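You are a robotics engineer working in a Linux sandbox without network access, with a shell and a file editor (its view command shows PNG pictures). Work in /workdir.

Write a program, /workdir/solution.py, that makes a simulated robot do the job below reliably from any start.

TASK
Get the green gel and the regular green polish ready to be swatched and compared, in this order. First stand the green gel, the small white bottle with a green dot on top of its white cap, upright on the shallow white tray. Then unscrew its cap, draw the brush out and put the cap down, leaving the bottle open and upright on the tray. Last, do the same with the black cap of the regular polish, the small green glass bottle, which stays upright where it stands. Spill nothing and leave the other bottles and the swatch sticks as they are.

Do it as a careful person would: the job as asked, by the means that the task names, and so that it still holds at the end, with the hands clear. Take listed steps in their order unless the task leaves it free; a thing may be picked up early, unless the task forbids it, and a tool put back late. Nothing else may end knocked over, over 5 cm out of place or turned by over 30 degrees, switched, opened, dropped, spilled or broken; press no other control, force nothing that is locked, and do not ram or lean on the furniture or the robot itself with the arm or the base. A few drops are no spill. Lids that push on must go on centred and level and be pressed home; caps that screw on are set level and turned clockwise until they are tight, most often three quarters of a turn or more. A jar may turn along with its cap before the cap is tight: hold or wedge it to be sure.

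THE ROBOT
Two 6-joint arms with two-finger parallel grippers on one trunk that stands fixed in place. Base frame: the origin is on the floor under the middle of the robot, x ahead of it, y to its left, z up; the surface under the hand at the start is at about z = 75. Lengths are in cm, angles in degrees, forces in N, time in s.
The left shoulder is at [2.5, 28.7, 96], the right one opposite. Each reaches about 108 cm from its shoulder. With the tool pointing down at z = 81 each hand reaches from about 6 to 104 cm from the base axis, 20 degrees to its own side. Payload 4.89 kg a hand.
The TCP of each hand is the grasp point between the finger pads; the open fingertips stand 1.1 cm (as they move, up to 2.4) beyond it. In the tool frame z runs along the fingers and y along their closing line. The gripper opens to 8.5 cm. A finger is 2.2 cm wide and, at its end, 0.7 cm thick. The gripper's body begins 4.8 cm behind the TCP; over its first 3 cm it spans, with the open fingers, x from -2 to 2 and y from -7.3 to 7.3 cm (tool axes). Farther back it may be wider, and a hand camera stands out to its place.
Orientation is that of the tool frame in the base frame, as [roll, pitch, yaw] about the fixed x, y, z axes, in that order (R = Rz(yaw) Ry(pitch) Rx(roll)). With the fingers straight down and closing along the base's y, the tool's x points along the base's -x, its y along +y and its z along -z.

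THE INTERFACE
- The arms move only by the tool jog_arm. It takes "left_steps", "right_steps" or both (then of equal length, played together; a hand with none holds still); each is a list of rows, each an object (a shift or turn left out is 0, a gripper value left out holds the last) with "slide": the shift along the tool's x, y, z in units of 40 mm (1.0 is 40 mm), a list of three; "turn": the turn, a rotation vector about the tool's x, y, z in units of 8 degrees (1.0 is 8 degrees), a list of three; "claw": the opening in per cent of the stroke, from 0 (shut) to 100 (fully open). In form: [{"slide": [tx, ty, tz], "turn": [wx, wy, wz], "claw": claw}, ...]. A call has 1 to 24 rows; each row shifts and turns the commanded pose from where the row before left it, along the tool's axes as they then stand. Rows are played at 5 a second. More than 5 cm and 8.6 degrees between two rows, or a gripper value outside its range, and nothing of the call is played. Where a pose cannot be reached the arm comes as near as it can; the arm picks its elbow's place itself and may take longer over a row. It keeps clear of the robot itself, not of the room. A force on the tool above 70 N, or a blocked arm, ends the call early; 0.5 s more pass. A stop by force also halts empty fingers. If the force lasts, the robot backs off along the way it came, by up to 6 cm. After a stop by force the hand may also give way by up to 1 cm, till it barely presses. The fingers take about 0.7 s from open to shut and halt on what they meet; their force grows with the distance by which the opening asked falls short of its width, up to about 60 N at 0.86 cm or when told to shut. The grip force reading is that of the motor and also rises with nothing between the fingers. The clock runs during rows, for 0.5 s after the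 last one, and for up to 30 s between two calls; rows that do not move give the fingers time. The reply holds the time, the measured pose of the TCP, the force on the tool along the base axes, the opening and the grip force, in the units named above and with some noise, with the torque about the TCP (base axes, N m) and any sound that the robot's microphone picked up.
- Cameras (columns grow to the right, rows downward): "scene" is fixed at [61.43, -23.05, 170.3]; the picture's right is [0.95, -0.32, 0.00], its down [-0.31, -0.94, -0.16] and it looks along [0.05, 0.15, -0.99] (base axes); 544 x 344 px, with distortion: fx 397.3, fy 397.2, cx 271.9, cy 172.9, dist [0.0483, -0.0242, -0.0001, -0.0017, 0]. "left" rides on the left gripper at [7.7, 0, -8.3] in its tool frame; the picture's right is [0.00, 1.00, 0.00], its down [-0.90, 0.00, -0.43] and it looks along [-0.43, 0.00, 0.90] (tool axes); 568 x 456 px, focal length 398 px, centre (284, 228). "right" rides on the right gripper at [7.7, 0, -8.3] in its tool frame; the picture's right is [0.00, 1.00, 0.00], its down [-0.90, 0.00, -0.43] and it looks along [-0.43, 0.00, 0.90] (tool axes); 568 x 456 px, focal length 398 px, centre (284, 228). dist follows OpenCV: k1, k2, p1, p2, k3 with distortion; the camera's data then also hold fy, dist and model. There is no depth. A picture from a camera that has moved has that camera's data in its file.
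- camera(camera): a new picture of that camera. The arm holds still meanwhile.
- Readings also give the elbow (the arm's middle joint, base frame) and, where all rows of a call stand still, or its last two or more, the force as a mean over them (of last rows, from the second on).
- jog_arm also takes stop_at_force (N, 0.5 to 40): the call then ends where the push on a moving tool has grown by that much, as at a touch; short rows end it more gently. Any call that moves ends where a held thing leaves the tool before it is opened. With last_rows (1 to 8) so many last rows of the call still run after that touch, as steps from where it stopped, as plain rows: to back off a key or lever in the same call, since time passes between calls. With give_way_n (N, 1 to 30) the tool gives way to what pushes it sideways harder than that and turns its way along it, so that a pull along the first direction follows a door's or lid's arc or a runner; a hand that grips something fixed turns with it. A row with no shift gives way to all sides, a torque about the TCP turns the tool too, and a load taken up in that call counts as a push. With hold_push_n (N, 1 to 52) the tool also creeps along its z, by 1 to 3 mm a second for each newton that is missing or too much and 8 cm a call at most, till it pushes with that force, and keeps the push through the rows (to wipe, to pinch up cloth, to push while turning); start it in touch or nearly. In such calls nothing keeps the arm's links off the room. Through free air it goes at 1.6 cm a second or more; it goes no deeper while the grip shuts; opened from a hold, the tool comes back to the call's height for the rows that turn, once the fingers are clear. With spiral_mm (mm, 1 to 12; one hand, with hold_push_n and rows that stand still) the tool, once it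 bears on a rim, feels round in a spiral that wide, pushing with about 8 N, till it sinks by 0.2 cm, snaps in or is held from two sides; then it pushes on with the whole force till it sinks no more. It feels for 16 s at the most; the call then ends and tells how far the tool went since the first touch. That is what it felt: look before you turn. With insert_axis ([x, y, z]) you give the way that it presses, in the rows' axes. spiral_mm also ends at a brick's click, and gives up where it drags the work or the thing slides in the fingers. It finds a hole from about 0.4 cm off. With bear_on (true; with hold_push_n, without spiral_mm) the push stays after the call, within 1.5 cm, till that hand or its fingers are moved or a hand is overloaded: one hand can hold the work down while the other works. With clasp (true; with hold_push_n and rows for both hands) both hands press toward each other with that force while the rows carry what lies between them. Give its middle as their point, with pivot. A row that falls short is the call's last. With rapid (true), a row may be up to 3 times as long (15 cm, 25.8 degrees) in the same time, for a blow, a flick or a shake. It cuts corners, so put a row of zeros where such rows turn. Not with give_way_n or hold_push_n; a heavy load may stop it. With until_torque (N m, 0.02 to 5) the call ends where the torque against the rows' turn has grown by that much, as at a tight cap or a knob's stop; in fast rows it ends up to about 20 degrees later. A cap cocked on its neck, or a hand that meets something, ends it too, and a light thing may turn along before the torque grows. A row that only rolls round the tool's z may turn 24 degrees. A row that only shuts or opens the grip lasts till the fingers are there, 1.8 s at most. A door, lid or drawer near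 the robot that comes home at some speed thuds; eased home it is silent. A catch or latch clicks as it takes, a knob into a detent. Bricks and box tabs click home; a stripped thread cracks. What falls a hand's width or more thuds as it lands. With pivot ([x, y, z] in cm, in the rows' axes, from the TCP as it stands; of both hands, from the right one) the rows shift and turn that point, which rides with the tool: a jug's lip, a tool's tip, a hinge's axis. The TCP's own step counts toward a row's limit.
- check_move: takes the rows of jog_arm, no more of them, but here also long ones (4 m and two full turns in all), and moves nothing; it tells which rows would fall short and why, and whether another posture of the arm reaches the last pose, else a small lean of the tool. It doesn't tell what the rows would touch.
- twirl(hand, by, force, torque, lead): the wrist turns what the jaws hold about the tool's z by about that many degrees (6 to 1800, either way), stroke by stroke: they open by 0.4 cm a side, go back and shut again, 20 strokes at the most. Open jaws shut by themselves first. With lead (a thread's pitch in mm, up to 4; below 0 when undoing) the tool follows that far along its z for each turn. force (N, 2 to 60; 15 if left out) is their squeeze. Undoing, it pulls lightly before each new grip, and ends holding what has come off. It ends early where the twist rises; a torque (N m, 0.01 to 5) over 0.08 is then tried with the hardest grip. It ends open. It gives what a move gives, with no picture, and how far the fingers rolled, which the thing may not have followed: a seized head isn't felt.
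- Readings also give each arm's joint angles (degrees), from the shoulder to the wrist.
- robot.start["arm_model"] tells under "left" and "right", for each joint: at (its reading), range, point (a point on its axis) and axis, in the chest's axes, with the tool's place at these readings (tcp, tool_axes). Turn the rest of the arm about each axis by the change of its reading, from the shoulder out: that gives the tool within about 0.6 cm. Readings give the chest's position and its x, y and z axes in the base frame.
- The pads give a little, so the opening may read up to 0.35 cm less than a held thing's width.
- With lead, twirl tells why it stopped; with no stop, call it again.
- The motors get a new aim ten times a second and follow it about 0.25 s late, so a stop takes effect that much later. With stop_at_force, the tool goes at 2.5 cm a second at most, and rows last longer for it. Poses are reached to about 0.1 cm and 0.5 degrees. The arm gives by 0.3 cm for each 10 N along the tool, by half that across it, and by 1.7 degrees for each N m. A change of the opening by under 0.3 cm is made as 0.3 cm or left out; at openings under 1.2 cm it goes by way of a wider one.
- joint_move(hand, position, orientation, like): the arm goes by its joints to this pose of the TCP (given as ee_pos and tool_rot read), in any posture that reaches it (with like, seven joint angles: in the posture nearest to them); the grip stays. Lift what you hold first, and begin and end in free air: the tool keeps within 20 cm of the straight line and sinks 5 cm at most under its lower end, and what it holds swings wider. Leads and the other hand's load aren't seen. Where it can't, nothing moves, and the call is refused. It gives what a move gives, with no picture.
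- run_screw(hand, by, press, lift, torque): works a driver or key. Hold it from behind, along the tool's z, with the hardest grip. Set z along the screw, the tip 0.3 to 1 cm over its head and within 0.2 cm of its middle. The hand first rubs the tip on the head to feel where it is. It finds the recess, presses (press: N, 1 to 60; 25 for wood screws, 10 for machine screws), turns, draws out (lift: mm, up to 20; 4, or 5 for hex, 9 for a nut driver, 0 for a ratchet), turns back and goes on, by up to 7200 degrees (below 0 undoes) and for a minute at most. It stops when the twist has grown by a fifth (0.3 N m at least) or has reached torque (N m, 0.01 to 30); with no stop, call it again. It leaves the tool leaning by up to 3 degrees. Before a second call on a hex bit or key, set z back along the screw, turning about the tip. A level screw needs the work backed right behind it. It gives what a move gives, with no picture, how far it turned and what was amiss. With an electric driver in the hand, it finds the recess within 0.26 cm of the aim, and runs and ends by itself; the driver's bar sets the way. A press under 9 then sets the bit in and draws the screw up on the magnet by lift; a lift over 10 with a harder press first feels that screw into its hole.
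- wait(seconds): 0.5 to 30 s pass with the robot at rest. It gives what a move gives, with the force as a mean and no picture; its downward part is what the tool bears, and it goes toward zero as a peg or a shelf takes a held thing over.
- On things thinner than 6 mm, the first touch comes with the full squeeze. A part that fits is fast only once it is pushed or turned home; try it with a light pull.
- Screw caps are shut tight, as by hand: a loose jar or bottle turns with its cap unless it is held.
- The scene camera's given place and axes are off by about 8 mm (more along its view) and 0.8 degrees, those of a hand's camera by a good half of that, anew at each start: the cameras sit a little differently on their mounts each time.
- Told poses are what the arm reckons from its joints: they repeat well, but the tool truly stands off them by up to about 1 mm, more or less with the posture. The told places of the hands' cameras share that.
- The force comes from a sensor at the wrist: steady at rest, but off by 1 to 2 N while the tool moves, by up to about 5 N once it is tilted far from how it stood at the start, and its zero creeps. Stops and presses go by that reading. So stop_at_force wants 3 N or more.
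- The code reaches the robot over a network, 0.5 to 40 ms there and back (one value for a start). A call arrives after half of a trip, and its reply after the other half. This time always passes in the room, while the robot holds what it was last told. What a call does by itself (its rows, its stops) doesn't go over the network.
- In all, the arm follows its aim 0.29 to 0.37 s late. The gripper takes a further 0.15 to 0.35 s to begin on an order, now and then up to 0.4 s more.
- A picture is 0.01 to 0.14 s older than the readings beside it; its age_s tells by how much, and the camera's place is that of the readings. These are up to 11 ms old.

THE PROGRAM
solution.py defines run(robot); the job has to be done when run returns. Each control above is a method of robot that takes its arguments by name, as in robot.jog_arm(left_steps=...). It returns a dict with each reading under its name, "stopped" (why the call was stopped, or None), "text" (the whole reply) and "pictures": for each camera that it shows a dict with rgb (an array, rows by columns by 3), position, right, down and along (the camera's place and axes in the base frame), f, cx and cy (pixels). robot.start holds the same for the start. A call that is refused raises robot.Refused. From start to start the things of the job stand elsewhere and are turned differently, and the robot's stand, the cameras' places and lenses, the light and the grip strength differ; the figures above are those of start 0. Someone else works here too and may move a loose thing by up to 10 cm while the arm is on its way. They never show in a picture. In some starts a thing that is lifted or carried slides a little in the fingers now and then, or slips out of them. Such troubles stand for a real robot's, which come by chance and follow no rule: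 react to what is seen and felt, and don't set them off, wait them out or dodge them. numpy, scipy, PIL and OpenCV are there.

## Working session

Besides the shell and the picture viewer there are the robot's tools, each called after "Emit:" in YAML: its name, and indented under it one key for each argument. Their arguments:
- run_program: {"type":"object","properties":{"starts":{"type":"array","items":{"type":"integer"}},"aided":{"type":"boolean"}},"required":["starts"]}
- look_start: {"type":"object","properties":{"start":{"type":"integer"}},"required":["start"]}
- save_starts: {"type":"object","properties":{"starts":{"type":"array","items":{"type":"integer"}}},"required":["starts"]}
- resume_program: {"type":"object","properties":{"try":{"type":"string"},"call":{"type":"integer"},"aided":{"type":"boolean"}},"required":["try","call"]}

Start 0 reads:
time: 0.0
left_ee_pos: [53.83, 15.47, 102.14]
left_tool_rot: [180.0, -0.1, 179.9]
left_force: [0.0, 0.0, 0.0]
left_moment: [0.0, 0.0, 0.0]
left_finger_gap: 8.53
left_grasp_force: 0.1
left_joint angles: [14.8, 7.6, 0.0, 99.8, 107.4, 90.0, 14.7]
left_elbow: [11.29, 39.91, 138.11]
right_ee_pos: [61.72, -38.93, 109.05]
right_tool_rot: [-179.9, 0.0, 180.0]
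right_force: [0.0, 0.0, 0.0]
right_moment: [0.0, 0.0, 0.0]
right_finger_gap: 8.53
right_grasp_force: 0.0
right_joint angles: [-10.7, 7.1, 0.0, 90.1, 97.2, 90.1, -10.7]
right_elbow: [11.28, -42.31, 138.2]
chest position: [-0.0, -0.0, 95.98]
chest axes: [[1.0, -0.0002, 0.0], [0.0002, 1.0, 0.0], [0.0, 0.0, 1.0]]
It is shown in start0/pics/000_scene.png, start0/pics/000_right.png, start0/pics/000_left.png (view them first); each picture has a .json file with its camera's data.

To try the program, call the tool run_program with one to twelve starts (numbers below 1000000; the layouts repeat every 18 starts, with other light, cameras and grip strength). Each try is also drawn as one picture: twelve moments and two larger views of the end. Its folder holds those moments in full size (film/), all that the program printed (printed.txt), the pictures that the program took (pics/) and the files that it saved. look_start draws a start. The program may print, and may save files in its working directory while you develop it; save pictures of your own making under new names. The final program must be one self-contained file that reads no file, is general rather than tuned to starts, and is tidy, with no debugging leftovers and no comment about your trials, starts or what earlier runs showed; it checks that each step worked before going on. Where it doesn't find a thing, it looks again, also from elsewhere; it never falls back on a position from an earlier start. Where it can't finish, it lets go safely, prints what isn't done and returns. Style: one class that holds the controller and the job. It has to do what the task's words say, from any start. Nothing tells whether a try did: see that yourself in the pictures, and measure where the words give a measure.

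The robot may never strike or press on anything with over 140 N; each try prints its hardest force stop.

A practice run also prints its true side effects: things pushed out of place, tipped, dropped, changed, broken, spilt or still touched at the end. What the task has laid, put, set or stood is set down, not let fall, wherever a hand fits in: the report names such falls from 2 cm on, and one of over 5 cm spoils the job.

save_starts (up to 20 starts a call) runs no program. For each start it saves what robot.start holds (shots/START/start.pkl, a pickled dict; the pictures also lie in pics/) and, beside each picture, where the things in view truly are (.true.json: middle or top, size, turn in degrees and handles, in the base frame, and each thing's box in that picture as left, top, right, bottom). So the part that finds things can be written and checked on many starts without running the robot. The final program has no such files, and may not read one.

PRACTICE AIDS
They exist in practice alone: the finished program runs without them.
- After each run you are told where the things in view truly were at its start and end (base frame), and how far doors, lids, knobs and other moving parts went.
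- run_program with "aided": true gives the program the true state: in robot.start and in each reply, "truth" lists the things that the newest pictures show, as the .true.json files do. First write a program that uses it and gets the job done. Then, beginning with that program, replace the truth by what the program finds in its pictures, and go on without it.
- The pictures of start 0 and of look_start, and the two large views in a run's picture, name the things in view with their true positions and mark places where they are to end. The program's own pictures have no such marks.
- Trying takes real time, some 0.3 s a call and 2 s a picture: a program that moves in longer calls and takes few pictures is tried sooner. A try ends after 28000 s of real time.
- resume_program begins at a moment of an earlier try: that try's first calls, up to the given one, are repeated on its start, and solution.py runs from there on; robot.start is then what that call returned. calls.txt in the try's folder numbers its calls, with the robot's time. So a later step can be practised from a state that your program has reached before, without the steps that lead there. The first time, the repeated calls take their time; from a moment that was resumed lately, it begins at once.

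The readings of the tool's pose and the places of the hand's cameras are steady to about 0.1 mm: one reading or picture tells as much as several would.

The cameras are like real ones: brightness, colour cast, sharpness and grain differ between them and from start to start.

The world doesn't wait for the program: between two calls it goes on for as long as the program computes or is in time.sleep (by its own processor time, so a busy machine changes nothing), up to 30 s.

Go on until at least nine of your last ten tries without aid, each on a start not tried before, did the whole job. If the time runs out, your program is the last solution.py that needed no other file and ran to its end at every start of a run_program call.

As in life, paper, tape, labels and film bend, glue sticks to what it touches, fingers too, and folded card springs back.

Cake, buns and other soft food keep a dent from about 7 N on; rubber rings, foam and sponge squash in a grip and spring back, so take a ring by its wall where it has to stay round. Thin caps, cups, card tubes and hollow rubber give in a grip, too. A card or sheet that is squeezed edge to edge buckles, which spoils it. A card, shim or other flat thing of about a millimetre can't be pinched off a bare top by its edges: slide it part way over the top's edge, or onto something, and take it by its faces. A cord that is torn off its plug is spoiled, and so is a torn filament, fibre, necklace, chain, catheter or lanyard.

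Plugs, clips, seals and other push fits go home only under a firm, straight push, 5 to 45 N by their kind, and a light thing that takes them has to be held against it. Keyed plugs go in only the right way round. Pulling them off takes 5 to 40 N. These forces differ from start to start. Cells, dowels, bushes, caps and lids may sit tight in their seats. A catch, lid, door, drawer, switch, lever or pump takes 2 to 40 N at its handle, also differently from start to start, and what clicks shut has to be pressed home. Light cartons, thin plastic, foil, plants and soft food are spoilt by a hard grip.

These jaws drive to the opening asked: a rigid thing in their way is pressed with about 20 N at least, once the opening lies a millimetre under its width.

```bash
cd /workdir; ls -laR . | head -50; cat start0/pics/*.json; nproc; python3 -V
```

```text
.:
total 16
drwxr-xr-x  4 agent agent 4096 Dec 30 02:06 .
drwxr-xr-x 22 root  root  4096 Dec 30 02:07 ..
drwxr-xr-x  2 agent agent 4096 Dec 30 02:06 pics
drwxr-xr-x  3 agent agent 4096 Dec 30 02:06 start0

./pics:
total 8
drwxr-xr-x 2 agent agent 4096 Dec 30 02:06 .
drwxr-xr-x 4 agent agent 4096 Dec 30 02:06 ..

./start0:
total 12
drwxr-xr-x 3 agent agent 4096 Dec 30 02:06 .
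drwxr-xr-x 4 agent agent 4096 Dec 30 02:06 ..
drwxr-xr-x 2 agent agent 4096 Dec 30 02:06 pics

./start0/pics:
total 972
drwxr-xr-x 2 agent agent   4096 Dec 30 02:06 .
drwxr-xr-x 3 agent agent   4096 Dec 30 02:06 ..
-rw-r--r-- 1 agent agent    193 Jan  1  1970 000_left.json
-rw-r--r-- 1 agent agent 324981 Jan  1  1970 000_left.png
-rw-r--r-- 1 agent agent    193 Jan  1  1970 000_right.json
-rw-r--r-- 1 agent agent 349256 Jan  1  1970 000_right.png
-rw-r--r-- 1 agent agent    273 Jan  1  1970 000_scene.json
-rw-r--r-- 1 agent agent 294340 Jan  1  1970 000_scene.png
{"position": [46.14, 15.57, 110.47], "right": [0.0008, 1.0, 0.0015], "down": [0.9025, -0.0014, 0.4307], "along": [0.4307, 0.0009, -0.9025], "f": 398.3, "cx": 284.0, "cy": 228.0, "age_s": 0.053}{"position": [53.98, -38.98, 117.31], "right": [-0.0005, 1.0, -0.0001], "down": [0.902, 0.0004, 0.4318], "along": [0.4318, 0.0001, -0.902], "f": 398.3, "cx": 284.0, "cy": 228.0, "age_s": 0.025}{"position": [61.43, -23.05, 170.3], "right": [0.9478, -0.3189, 0.0], "down": [-0.3147, -0.9356, -0.16], "along": [0.051, 0.1517, -0.9871], "f": 397.3, "cx": 271.9, "cy": 172.9, "fy": 397.2, "dist": [0.0483, -0.0242, -0.0001, -0.0017, 0], "model": "radial", "age_s": 0.037}2
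Python 3.13.15
```

View /workdir/start0/pics/000_scene.png

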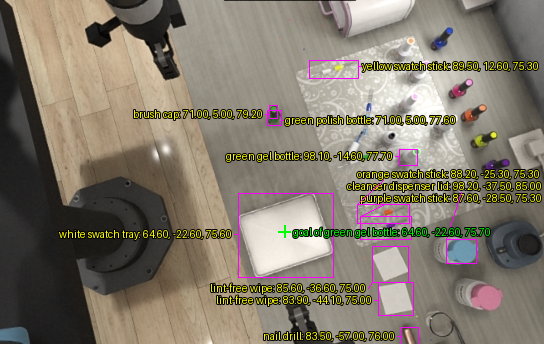

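View /workdir/start0/pics/000_right.png

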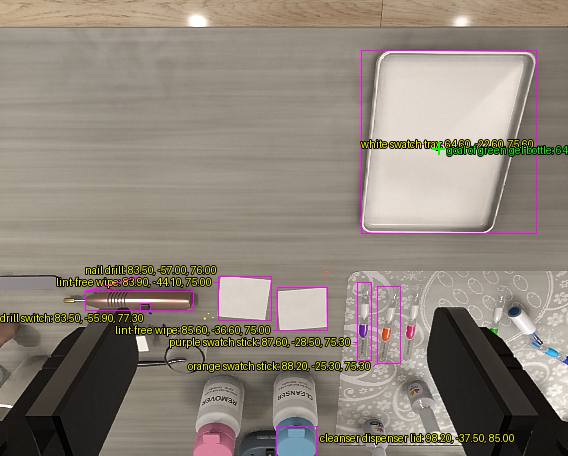

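View /workdir/start0/pics/000_left.png

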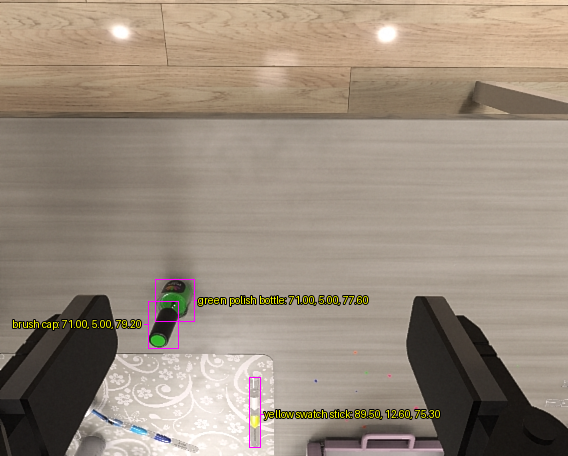

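Emit:
save_starts:
  starts: [0,1,2,3,4,5,6,7,8,9,10,11,12,13,14,15,16,17]

```text
shots/0: start.pkl, pics/000_scene.true.json, pics/000_right.true.json, pics/000_left.true.json
shots/1: start.pkl, pics/000_scene.true.json, pics/000_right.true.json, pics/000_left.true.json
shots/2: start.pkl, pics/000_scene.true.json, pics/000_right.true.json, pics/000_left.true.json
shots/3: start.pkl, pics/000_scene.true.json, pics/000_right.true.json, pics/000_left.true.json
shots/4: start.pkl, pics/000_scene.true.json, pics/000_right.true.json, pics/000_left.true.json
shots/5: start.pkl, pics/000_scene.true.json, pics/000_right.true.json, pics/000_left.true.json
shots/6: start.pkl, pics/000_scene.true.json, pics/000_right.true.json, pics/000_left.true.json
shots/7: start.pkl, pics/000_scene.true.json, pics/000_right.true.json, pics/000_left.true.json
shots/8: start.pkl, pics/000_scene.true.json, pics/000_right.true.json, pics/000_left.true.json
shots/9: start.pkl, pics/000_scene.true.json, pics/000_right.true.json, pics/000_left.true.json
shots/10: start.pkl, pics/000_scene.true.json, pics/000_right.true.json, pics/000_left.true.json
shots/11: start.pkl, pics/000_scene.true.json, pics/000_right.true.json, pics/000_left.true.json
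shots/12: start.pkl, pics/000_scene.true.json, pics/000_right.true.json, pics/000_left.true.json
shots/13: start.pkl, pics/000_scene.true.json, pics/000_right.true.json, pics/000_left.true.json
shots/14: start.pkl, pics/000_scene.true.json, pics/000_right.true.json, pics/000_left.true.json
shots/15: start.pkl, pics/000_scene.true.json, pics/000_right.true.json, pics/000_left.true.json
shots/16: start.pkl, pics/000_scene.true.json, pics/000_right.true.json, pics/000_left.true.json
shots/17: start.pkl, pics/000_scene.true.json, pics/000_right.true.json, pics/000_left.true.json
```

```bash
cd /workdir; ls -R shots | head -30; cat shots/0/pics/*scene.true.json
```

```text
shots:
0
1
10
11
12
13
14
15
16
17
2
3
4
5
6
7
8
9

shots/0:
pics
start.pkl

shots/0/pics:
000_left.json
000_left.png
000_left.true.json
000_right.json
000_right.png
{"time_s": 0.0, "things": [{"name": "green gel bottle", "centre": [98.1, -14.6, 77.7], "size": [3.3, 3.3, 5.2], "yaw": -117.0, "tilt": 0, "foot_top_z": [75.1, 80.4], "box": [399, 149, 417, 165]}, {"name": "white swatch tray", "centre": [64.6, -22.6, 75.6], "size": [19.0, 15.0, 1.2], "yaw": 179.0, "tilt": 0, "foot_top_z": [75.0, 76.2], "box": [238, 193, 333, 277]}, {"name": "green polish bottle", "centre": [71.0, 5.0, 77.6], "size": [3.3, 3.3, 5.2], "yaw": -90.0, "tilt": 0, "foot_top_z": [75.0, 80.2], "box": [267, 110, 281, 125]}, {"name": "brush cap", "centre": [71.0, 5.0, 79.2], "size": [1.9, 1.9, 7.0], "yaw": -90.0, "tilt": 0, "foot_top_z": [75.7, 82.7], "box": [269, 105, 277, 118]}, {"name": "lint-free wipe", "centre": [83.9, -44.1, 75.0], "corners": [[87.3, -41.5, 75.1], [81.1, -40.6, 75.0], [80.5, -46.8, 75.1], [86.7, -47.6, 75.0]], "top_z": 75.1, "own_corners": [[81.1, -40.6, 75.0], [80.5, -46.8, 75.1], [86.7, -47.6, 75.0], [87.3, -41.5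, 75.1]], "lies_open": 1.0, "box": [378, 282, 413, 315]}, {"name": "lint-free wipe", "centre": [85.6, -36.6, 75.0], "corners": [[89.0, -39.5, 75.0], [88.4, -33.3, 75.0], [82.2, -33.7, 75.0], [82.8, -39.9, 75.0]], "top_z": 75.0, "own_corners": [[82.2, -33.7, 75.0], [82.8, -39.9, 75.0], [89.0, -39.5, 75.0], [88.4, -33.3, 75.0]], "lies_open": 1.0, "box": [372, 246, 408, 282]}, {"name": "drill switch", "centre": [83.5, -55.9, 77.3], "handles": [[83.5, -55.9, 77.4]], "moves": "slides", "axis": [0.0, -1.0, 0.0], "now": 0.0, "shut_open": [0.0, 0.7]}, {"name": "nail drill", "centre": [83.5, -57.0, 76.0], "size": [13.0, 2.1, 2.1], "yaw": -90.0, "tilt": 0, "foot_top_z": [75.0, 77.1], "box": [401, 327, 418, 346]}, {"name": "purple swatch stick", "centre": [87.6, -28.5, 75.3], "size": [12.6, 1.2, 0.4], "yaw": -178.0, "tilt": 0, "foot_top_z": [75.1, 75.5], "box": [360, 216, 411, 239]}, {"name": "cleanser dispenser lid", "centre": [98.2, -37.5, 85.0], "handles": [[95.3, -37.5, 85.2]], "moves": "turns", "axis": [0.0, 1.0, 0.0], "pivot": [101.2, -37.5, 85.0], "now": 0.0, "shut_open": [0.0, 125.0], "box": [446, 239, 476, 263]}, {"name": "yellow swatch stick", "centre": [89.5, 12.6, 75.3], "size": [12.6, 1.2, 0.4], "yaw": 179.0, "tilt": 0, "foot_top_z": [75.1, 75.5], "box": [309, 60, 358, 78]}, {"name": "orange swatch stick", "centre": [88.2, -25.3, 75.3], "size": [12.6, 1.2, 0.4], "yaw": 178.0, "tilt": 0, "foot_top_z": [75.1, 75.5], "box": [357, 204, 409, 223]}]}
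```

```bash
cd /workdir; mkdir -p dev; cat > dev/a.py <<'E'
import pickle, json, numpy as np, cv2
for s in range(18):
    st=pickle.load(open(f'shots/{s}/start.pkl','rb'))
    T={}
    for c in ['scene','left','right']:
        for t in json.load(open(f'shots/{s}/pics/000_{c}.true.json'))['things']:
            T.setdefault(t['name'],t)
    print(s, st['left_ee_pos'], st['right_ee_pos'], st['chest position'], st['pictures']['scene']['position'], st['pictures']['scene']['along'])
    for n,t in T.items():
        if any(k in n for k in ['gel','polish','tray','cap']): print('    ',n,t['centre'],t.get('size'),t.get('yaw'),t.get('foot_top_z'))
print(st.keys()); print(st['arm_model']); print(st['text'])
print({k:(v if k!='rgb' else v.shape) for k,v in st['pictures']['scene'].items()})
for k in range(3):
    ims=[cv2.resize(cv2.imread(f'shots/{s}/pics/000_scene.png'),None,fx=1.5,fy=1.5,interpolation=cv2.INTER_CUBIC) for s in range(6*k,6*k+6)]
    cv2.imwrite(f'dev/scenes{k}.png',np.vstack([np.hstack(ims[i:i+2]) for i in (0,2,4)]))
E
python3 dev/a.py
```

```text
0 [53.83, 15.47, 102.14] [61.72, -38.93, 109.05] [-0.0, -0.0, 95.98] [ 61.43 -23.05 170.3 ] [ 0.051   0.1517 -0.9871]
     green gel bottle [98.1, -14.6, 77.7] [3.3, 3.3, 5.2] -117.0 [75.1, 80.4]
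     white swatch tray [64.6, -22.6, 75.6] [19.0, 15.0, 1.2] 179.0 [75.0, 76.2]
     green polish bottle [71.0, 5.0, 77.6] [3.3, 3.3, 5.2] -90.0 [75.0, 80.2]
     brush cap [71.0, 5.0, 79.2] [1.9, 1.9, 7.0] -90.0 [75.7, 82.7]
1 [48.96, 27.28, 110.13] [59.98, -16.44, 105.22] [-0.0, -0.01, 95.99] [ 82.7   11.25 172.15] [-0.1661 -0.0277 -0.9857]
     green gel bottle [98.1, -4.6, 77.7] [3.3, 3.3, 5.2] -117.0 [75.1, 80.4]
     white swatch tray [67.5, -1.2, 75.6] [19.0, 15.0, 1.2] 46.0 [75.0, 76.2]
     green polish bottle [71.0, 15.0, 77.6] [3.3, 3.3, 5.2] -90.0 [75.0, 80.2]
     brush cap [71.0, 15.0, 79.2] [1.9, 1.9, 7.0] -90.0 [75.7, 82.7]
2 [65.17, 21.88, 102.36] [63.52, -36.12, 108.9] [0.03, 0.0, 95.99] [ 34.29  -7.38 169.58] [ 0.34   -0.0112 -0.9404]
     green gel bottle [88.1, -14.6, 77.7] [3.3, 3.3, 5.2] -117.0 [75.1, 80.4]
     white swatch tray [54.0, -27.2, 75.6] [19.0, 15.0, 1.2] -55.0 [75.0, 76.2]
     green polish bottle [61.0, 5.0, 77.6] [3.3, 3.3, 5.2] -90.0 [75.0, 80.2]
     brush cap [61.0, 5.0, 79.2] [1.9, 1.9, 7.0] -90.0 [75.7, 82.7]
     gel curing lamp [93.0, 29.5, 79.6] [20.4, 17.0, 9.2] -90.0 [75.0, 84.2]
     curing lamp tray [90.7, 29.5, 76.2] None None None
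3 [51.91, 21.17, 107.94] [52.6, -19.32, 108.83] [0.01, 0.02, 96.02] [ 73.5    4.63 172.82] [-0.0905 -0.0144 -0.9958]
     green gel bottle [98.1, -4.6, 77.7] [3.3, 3.3, 5.2] -117.0 [75.1, 80.4]
     white swatch tray [62.4, -6.3, 75.6] [19.0, 15.0, 1.2] 14.0 [75.0, 76.2]
     green polish bottle [71.0, 15.0, 77.6] [3.3, 3.3, 5.2] -90.0 [75.0, 80.2]
     brush cap [71.0, 15.0, 79.2] [1.9, 1.9, 7.0] -90.0 [75.7, 82.7]
4 [49.47, 26.33, 109.43] [65.35, -32.83, 108.65] [0.01, 0.01, 96.0] [ 76.22  12.09 174.8 ] [-0.158  -0.2167 -0.9634]
     green gel bottle [98.1, -4.6, 77.7] [3.3, 3.3, 5.2] -117.0 [75.1, 80.4]
     white swatch tray [62.5, -15.4, 75.6] [19.0, 15.0, 1.2] -172.0 [75.0, 76.2]
     green polish bottle [71.0, 15.0, 77.6] [3.3, 3.3, 5.2] -90.0 [75.0, 80.2]
     brush cap [71.0, 15.0, 79.2] [1.9, 1.9, 7.0] -90.0 [75.7, 82.7]
5 [54.26, 14.15, 109.45] [63.77, -35.15, 111.05] [0.01, 0.01, 96.02] [ 62.65 -22.57 177.59] [-0.0195  0.1736 -0.9846]
     green gel bottle [88.1, -9.6, 77.7] [3.3, 3.3, 5.2] -117.0 [75.1, 80.4]
     white swatch tray [58.0, -34.1, 75.6] [19.0, 15.0, 1.2] 23.0 [75.0, 76.2]
     green polish bottle [61.0, 10.0, 77.6] [3.3, 3.3, 5.2] -90.0 [75.0, 80.2]
     brush cap [61.0, 10.0, 79.2] [1.9, 1.9, 7.0] -90.0 [75.7, 82.7]
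6 [54.09, 14.78, 106.78] [63.67, -27.39, 110.55] [-0.01, 0.02, 96.01] [ 39.82 -16.58 168.35] [ 0.2428  0.1573 -0.9572]
     green gel bottle [93.1, -9.6, 77.7] [3.3, 3.3, 5.2] -117.0 [75.1, 80.4]
     white swatch tray [59.2, -26.2, 75.6] [19.0, 15.0, 1.2] -179.0 [75.0, 76.2]
     green polish bottle [66.0, 10.0, 77.6] [3.3, 3.3, 5.2] -90.0 [75.0, 80.2]
     brush cap [66.0, 10.0, 79.2] [1.9, 1.9, 7.0] -90.0 [75.7, 82.7]
7 [54.14, 14.75, 102.52] [67.48, -30.55, 107.19] [0.01, -0.01, 95.98] [ 37.6   -3.11 168.04] [ 0.3613 -0.0724 -0.9296]
     green gel bottle [93.1, -9.6, 77.7] [3.3, 3.3, 5.2] -117.0 [75.1, 80.4]
     white swatch tray [56.7, -22.6, 75.6] [19.0, 15.0, 1.2] -137.0 [75.0, 76.2]
     green polish bottle [66.0, 10.0, 77.6] [3.3, 3.3, 5.2] -90.0 [75.0, 80.2]
     brush cap [66.0, 10.0, 79.2] [1.9, 1.9, 7.0] -90.0 [75.7, 82.7]
8 [52.83, 18.77, 104.77] [56.25, -21.13, 108.26] [-0.0, -0.02, 96.0] [ 91.17   2.39 167.18] [-0.329  -0.0282 -0.9439]
     green gel bottle [93.1, -9.6, 77.7] [3.3, 3.3, 5.2] -117.0 [75.1, 80.4]
     white swatch tray [62.2, -11.4, 75.6] [19.0, 15.0, 1.2] 146.0 [75.0, 76.2]
     green polish bottle [66.0, 10.0, 77.6] [3.3, 3.3, 5.2] -90.0 [75.0, 80.2]
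     brush cap [66.0, 10.0, 79.2] [1.9, 1.9, 7.0] -90.0 [75.7, 82.7]
9 [61.48, 27.66, 108.99] [59.49, -18.19, 106.76] [-0.01, -0.01, 96.02] [ 86.45  13.36 171.4 ] [-0.3285 -0.1293 -0.9356]
     green gel bottle [93.1, -4.6, 77.7] [3.3, 3.3, 5.2] -117.0 [75.1, 80.4]
     white swatch tray [54.7, -14.7, 75.6] [19.0, 15.0, 1.2] 0.0 [75.0, 76.2]
     green polish bottle [66.0, 15.0, 77.6] [3.3, 3.3, 5.2] -90.0 [75.0, 80.2]
     brush cap [66.0, 15.0, 79.2] [1.9, 1.9, 7.0] -90.0 [75.7, 82.7]
10 [57.74, 25.82, 104.94] [51.75, -21.58, 104.97] [-0.0, -0.0, 96.0] [ 93.27  -1.83 202.58] [-0.2863  0.0295 -0.9577]
     green gel bottle [88.1, -4.6, 77.7] [3.3, 3.3, 5.2] -117.0 [75.1, 80.4]
     white swatch tray [53.6, 0.9, 75.6] [19.0, 15.0, 1.2] -10.0 [75.0, 76.2]
     green polish bottle [61.0, 15.0, 77.6] [3.3, 3.3, 5.2] -90.0 [75.0, 80.2]
     brush cap [61.0, 15.0, 79.2] [1.9, 1.9, 7.0] -90.0 [75.7, 82.7]
11 [65.94, 25.3, 104.68] [51.19, -22.8, 106.58] [0.01, 0.0, 95.99] [ 64.36  -8.12 173.81] [-0.0456  0.0475 -0.9978]
     green gel bottle [88.1, -9.6, 77.7] [3.3, 3.3, 5.2] -117.0 [75.1, 80.4]
     white swatch tray [52.5, -5.0, 75.6] [19.0, 15.0, 1.2] 25.0 [75.0, 76.2]
     green polish bottle [61.0, 10.0, 77.6] [3.3, 3.3, 5.2] -90.0 [75.0, 80.2]
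     brush cap [61.0, 10.0, 79.2] [1.9, 1.9, 7.0] -90.0 [75.7, 82.7]
     gel curing lamp [93.0, 34.5, 79.6] [20.4, 17.0, 9.2] -90.0 [75.0, 84.2]
     curing lamp tray [90.7, 34.5, 76.2] None None None
12 [52.98, 18.38, 105.05] [60.7, -32.21, 104.55] [-0.0, -0.0, 96.01] [ 84.38   0.3  172.38] [-0.2884 -0.1145 -0.9506]
     green gel bottle [93.1, -14.6, 77.7] [3.3, 3.3, 5.2] -117.0 [75.1, 80.4]
     white swatch tray [60.4, -35.5, 75.6] [19.0, 15.0, 1.2] 52.0 [75.0, 76.2]
     green polish bottle [66.0, 5.0, 77.6] [3.3, 3.3, 5.2] -90.0 [75.0, 80.2]
     brush cap [66.0, 5.0, 79.2] [1.9, 1.9, 7.0] -90.0 [75.7, 82.7]
13 [64.63, 16.83, 102.97] [69.17, -31.43, 101.1] [-0.01, -0.01, 96.01] [ 77.44 -14.17 172.13] [-0.1635  0.0628 -0.9845]
     green gel bottle [93.1, -9.6, 77.7] [3.3, 3.3, 5.2] -117.0 [75.1, 80.4]
     white swatch tray [59.2, -27.1, 75.6] [19.0, 15.0, 1.2] 20.0 [75.0, 76.2]
     green polish bottle [66.0, 10.0, 77.6] [3.3, 3.3, 5.2] -90.0 [75.0, 80.2]
     brush cap [66.0, 10.0, 79.2] [1.9, 1.9, 7.0] -90.0 [75.7, 82.7]
14 [53.12, 17.91, 105.75] [62.06, -34.91, 109.31] [0.02, -0.02, 95.99] [ 74.04  -1.7  171.8 ] [-0.0737 -0.172  -0.9823]
     green gel bottle [98.1, -14.6, 77.7] [3.3, 3.3, 5.2] -117.0 [75.1, 80.4]
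     white swatch tray [64.5, -11.2, 75.6] [19.0, 15.0, 1.2] 144.0 [75.0, 76.2]
     green polish bottle [71.0, 5.0, 77.6] [3.3, 3.3, 5.2] -90.0 [75.0, 80.2]
     brush cap [71.0, 5.0, 79.2] [1.9, 1.9, 7.0] -90.0 [75.7, 82.7]
15 [52.28, 20.21, 109.27] [51.69, -21.65, 110.32] [0.02, -0.01, 96.0] [ 73.76  -3.68 174.67] [-0.0707  0.0426 -0.9966]
     green gel bottle [93.1, -4.6, 77.7] [3.3, 3.3, 5.2] -117.0 [75.1, 80.4]
     white swatch tray [59.5, -29.7, 75.6] [19.0, 15.0, 1.2] -97.0 [75.0, 76.2]
     green polish bottle [66.0, 15.0, 77.6] [3.3, 3.3, 5.2] -90.0 [75.0, 80.2]
     brush cap [66.0, 15.0, 79.2] [1.9, 1.9, 7.0] -90.0 [75.7, 82.7]
16 [62.18, 31.8, 103.23] [54.58, -28.66, 105.79] [0.01, 0.0, 95.99] [ 94.88  -2.53 205.06] [-0.2504  0.0256 -0.9678]
     green gel bottle [93.1, -4.6, 77.7] [3.3, 3.3, 5.2] -117.0 [75.1, 80.4]
     white swatch tray [59.8, -17.6, 75.6] [19.0, 15.0, 1.2] -57.0 [75.0, 76.2]
     green polish bottle [66.0, 15.0, 77.6] [3.3, 3.3, 5.2] -90.0 [75.0, 80.2]
     brush cap [66.0, 15.0, 79.2] [1.9, 1.9, 7.0] -90.0 [75.7, 82.7]
     gel curing lamp [98.0, 39.5, 79.6] [20.4, 17.0, 9.2] -90.0 [75.0, 84.2]
     curing lamp tray [95.7, 39.5, 76.2] None None None
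17 [53.47, 16.81, 109.49] [61.49, -33.38, 106.8] [-0.0, -0.02, 96.0] [ 91.25 -20.42 172.83] [-0.291   0.1074 -0.9507]
     green gel bottle [98.1, -9.6, 77.7] [3.3, 3.3, 5.2] -117.0 [75.1, 80.4]
     white swatch tray [69.4, -28.5, 75.6] [19.0, 15.0, 1.2] -79.0 [75.0, 76.2]
     green polish bottle [71.0, 10.0, 77.6] [3.3, 3.3, 5.2] -90.0 [75.0, 80.2]
     brush cap [71.0, 10.0, 79.2] [1.9, 1.9, 7.0] -90.0 [75.7, 82.7]
dict_keys(['stopped', 'text', 'time', 'left_ee_pos', 'left_tool_rot', 'left_force', 'left_moment', 'left_finger_gap', 'left_grasp_force', 'left_joint angles', 'left_elbow', 'right_ee_pos', 'right_tool_rot', 'right_force', 'right_moment', 'right_finger_gap', 'right_grasp_force', 'right_joint angles', 'right_elbow', 'chest position', 'chest axes', 'pictures', 'arm_model'])
{'left': {'at': [13.5, 4.25, 0.0, 92.59, 96.76, 89.99, 13.49], 'range': [[-170.0, 170.0], [-95.0, 112.0], [0.0, 0.0], [2.0, 164.0], [-66.0, 273.0], [-170.0, 170.0], [-175.0, 175.0]], 'point': [[6.0, 42.0, 0.0], [2.78, 28.58, 0.0], [2.78, 28.58, 0.0], [8.9, 40.58, 42.38], [46.75, 31.5, 37.72], [43.78, 19.15, 37.72], [53.49, 16.82, 27.7]], 'axis': [[0.0, 0.0, -1.0], [0.2334, 0.9724, 0.0], [0.0, 0.0, 0.0], [0.2334, 0.9724, 0.0], [-0.2334, -0.9724, 0.0], [0.9724, -0.2334, -0.0013], [0.0013, -0.0001, 1.0]], 'slides': [False, False, False, False, False, False, False], 'tcp': [53.47, 16.82, 13.5], 'tool_axes': [[-1.0, 0.0002, 0.0013], [0.0002, 1.0, 0.0001], [-0.0013, 0.0001, -1.0]]}, 'right': {'at': [-4.96, 8.09, 0.0, 92.3, 100.39, 90.0, -4.97], 'range': [[-170.0, 170.0], [-95.0, 112.0], [0.0, 0.0], [2.0, 164.0], [-66.0, 273.0], [-170.0, 170.0], [-175.0, 175.0]], 'point': [[6.0, -42.0, 0.0], [7.19, -28.25, 0.0], [7.19, -28.25, 0.0], [12.02, -41.82, 42.08], [50.43, -45.15, 35.0], [51.53, -32.5, 35.0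], [61.49, -33.37, 25.0]], 'axis': [[0.0, 0.0, 1.0], [0.0865, 0.9963, 0.0], [0.0, 0.0, 0.0], [0.0865, 0.9963, 0.0], [-0.0865, -0.9963, 0.0], [-0.9963, 0.0865, 0.0001], [-0.0001, 0.0, -1.0]], 'slides': [False, False, False, False, False, False, False], 'tcp': [61.49, -33.37, 10.8], 'tool_axes': [[-1.0, -0.0003, 0.0001], [-0.0003, 1.0, 0.0], [-0.0001, 0.0, -1.0]]}}
time: 0.0
left_ee_pos: [53.47, 16.81, 109.49]
left_tool_rot: [-180.0, -0.1, 180.0]
left_force: [0.0, 0.0, 0.0]
left_moment: [0.0, 0.0, 0.0]
left_finger_gap: 8.52
left_grasp_force: 0.0
left_joint angles: [13.5, 4.2, 0.0, 92.6, 96.8, 90.0, 13.5]
left_elbow: [8.91, 40.6, 138.41]
right_ee_pos: [61.49, -33.38, 106.8]
right_tool_rot: [180.0, 0.0, 180.0]
right_force: [0.0, 0.0, 0.0]
right_moment: [0.0, 0.0, 0.0]
right_finger_gap: 8.52
right_grasp_force: 0.1
right_joint angles: [-5.0, 8.1, 0.0, 92.3, 100.4, 90.0, -5.0]
right_elbow: [12.01, -41.8, 138.11]
chest position: [-0.0, -0.02, 96.0]
chest axes: [[1.0, -0.0002, 0.0], [0.0002, 1.0, 0.0], [0.0, 0.0, 1.0]]
{'position': array([ 91.25, -20.42, 172.83]), 'right': array([0.3461, 0.9382, 0.    ]), 'down': array([ 0.8919, -0.3291, -0.3102]), 'along': array([-0.291 ,  0.1074, -0.9507]), 'f': 339.0, 'cx': 271.9, 'cy': 172.9, 'fy': 338.9, 'dist': array([ 0.0483, -0.0242, -0.0001, -0.0017,  0.    ]), 'model': 'radial', 'age_s': 0.047, 'rgb': (344, 544, 3)}
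```

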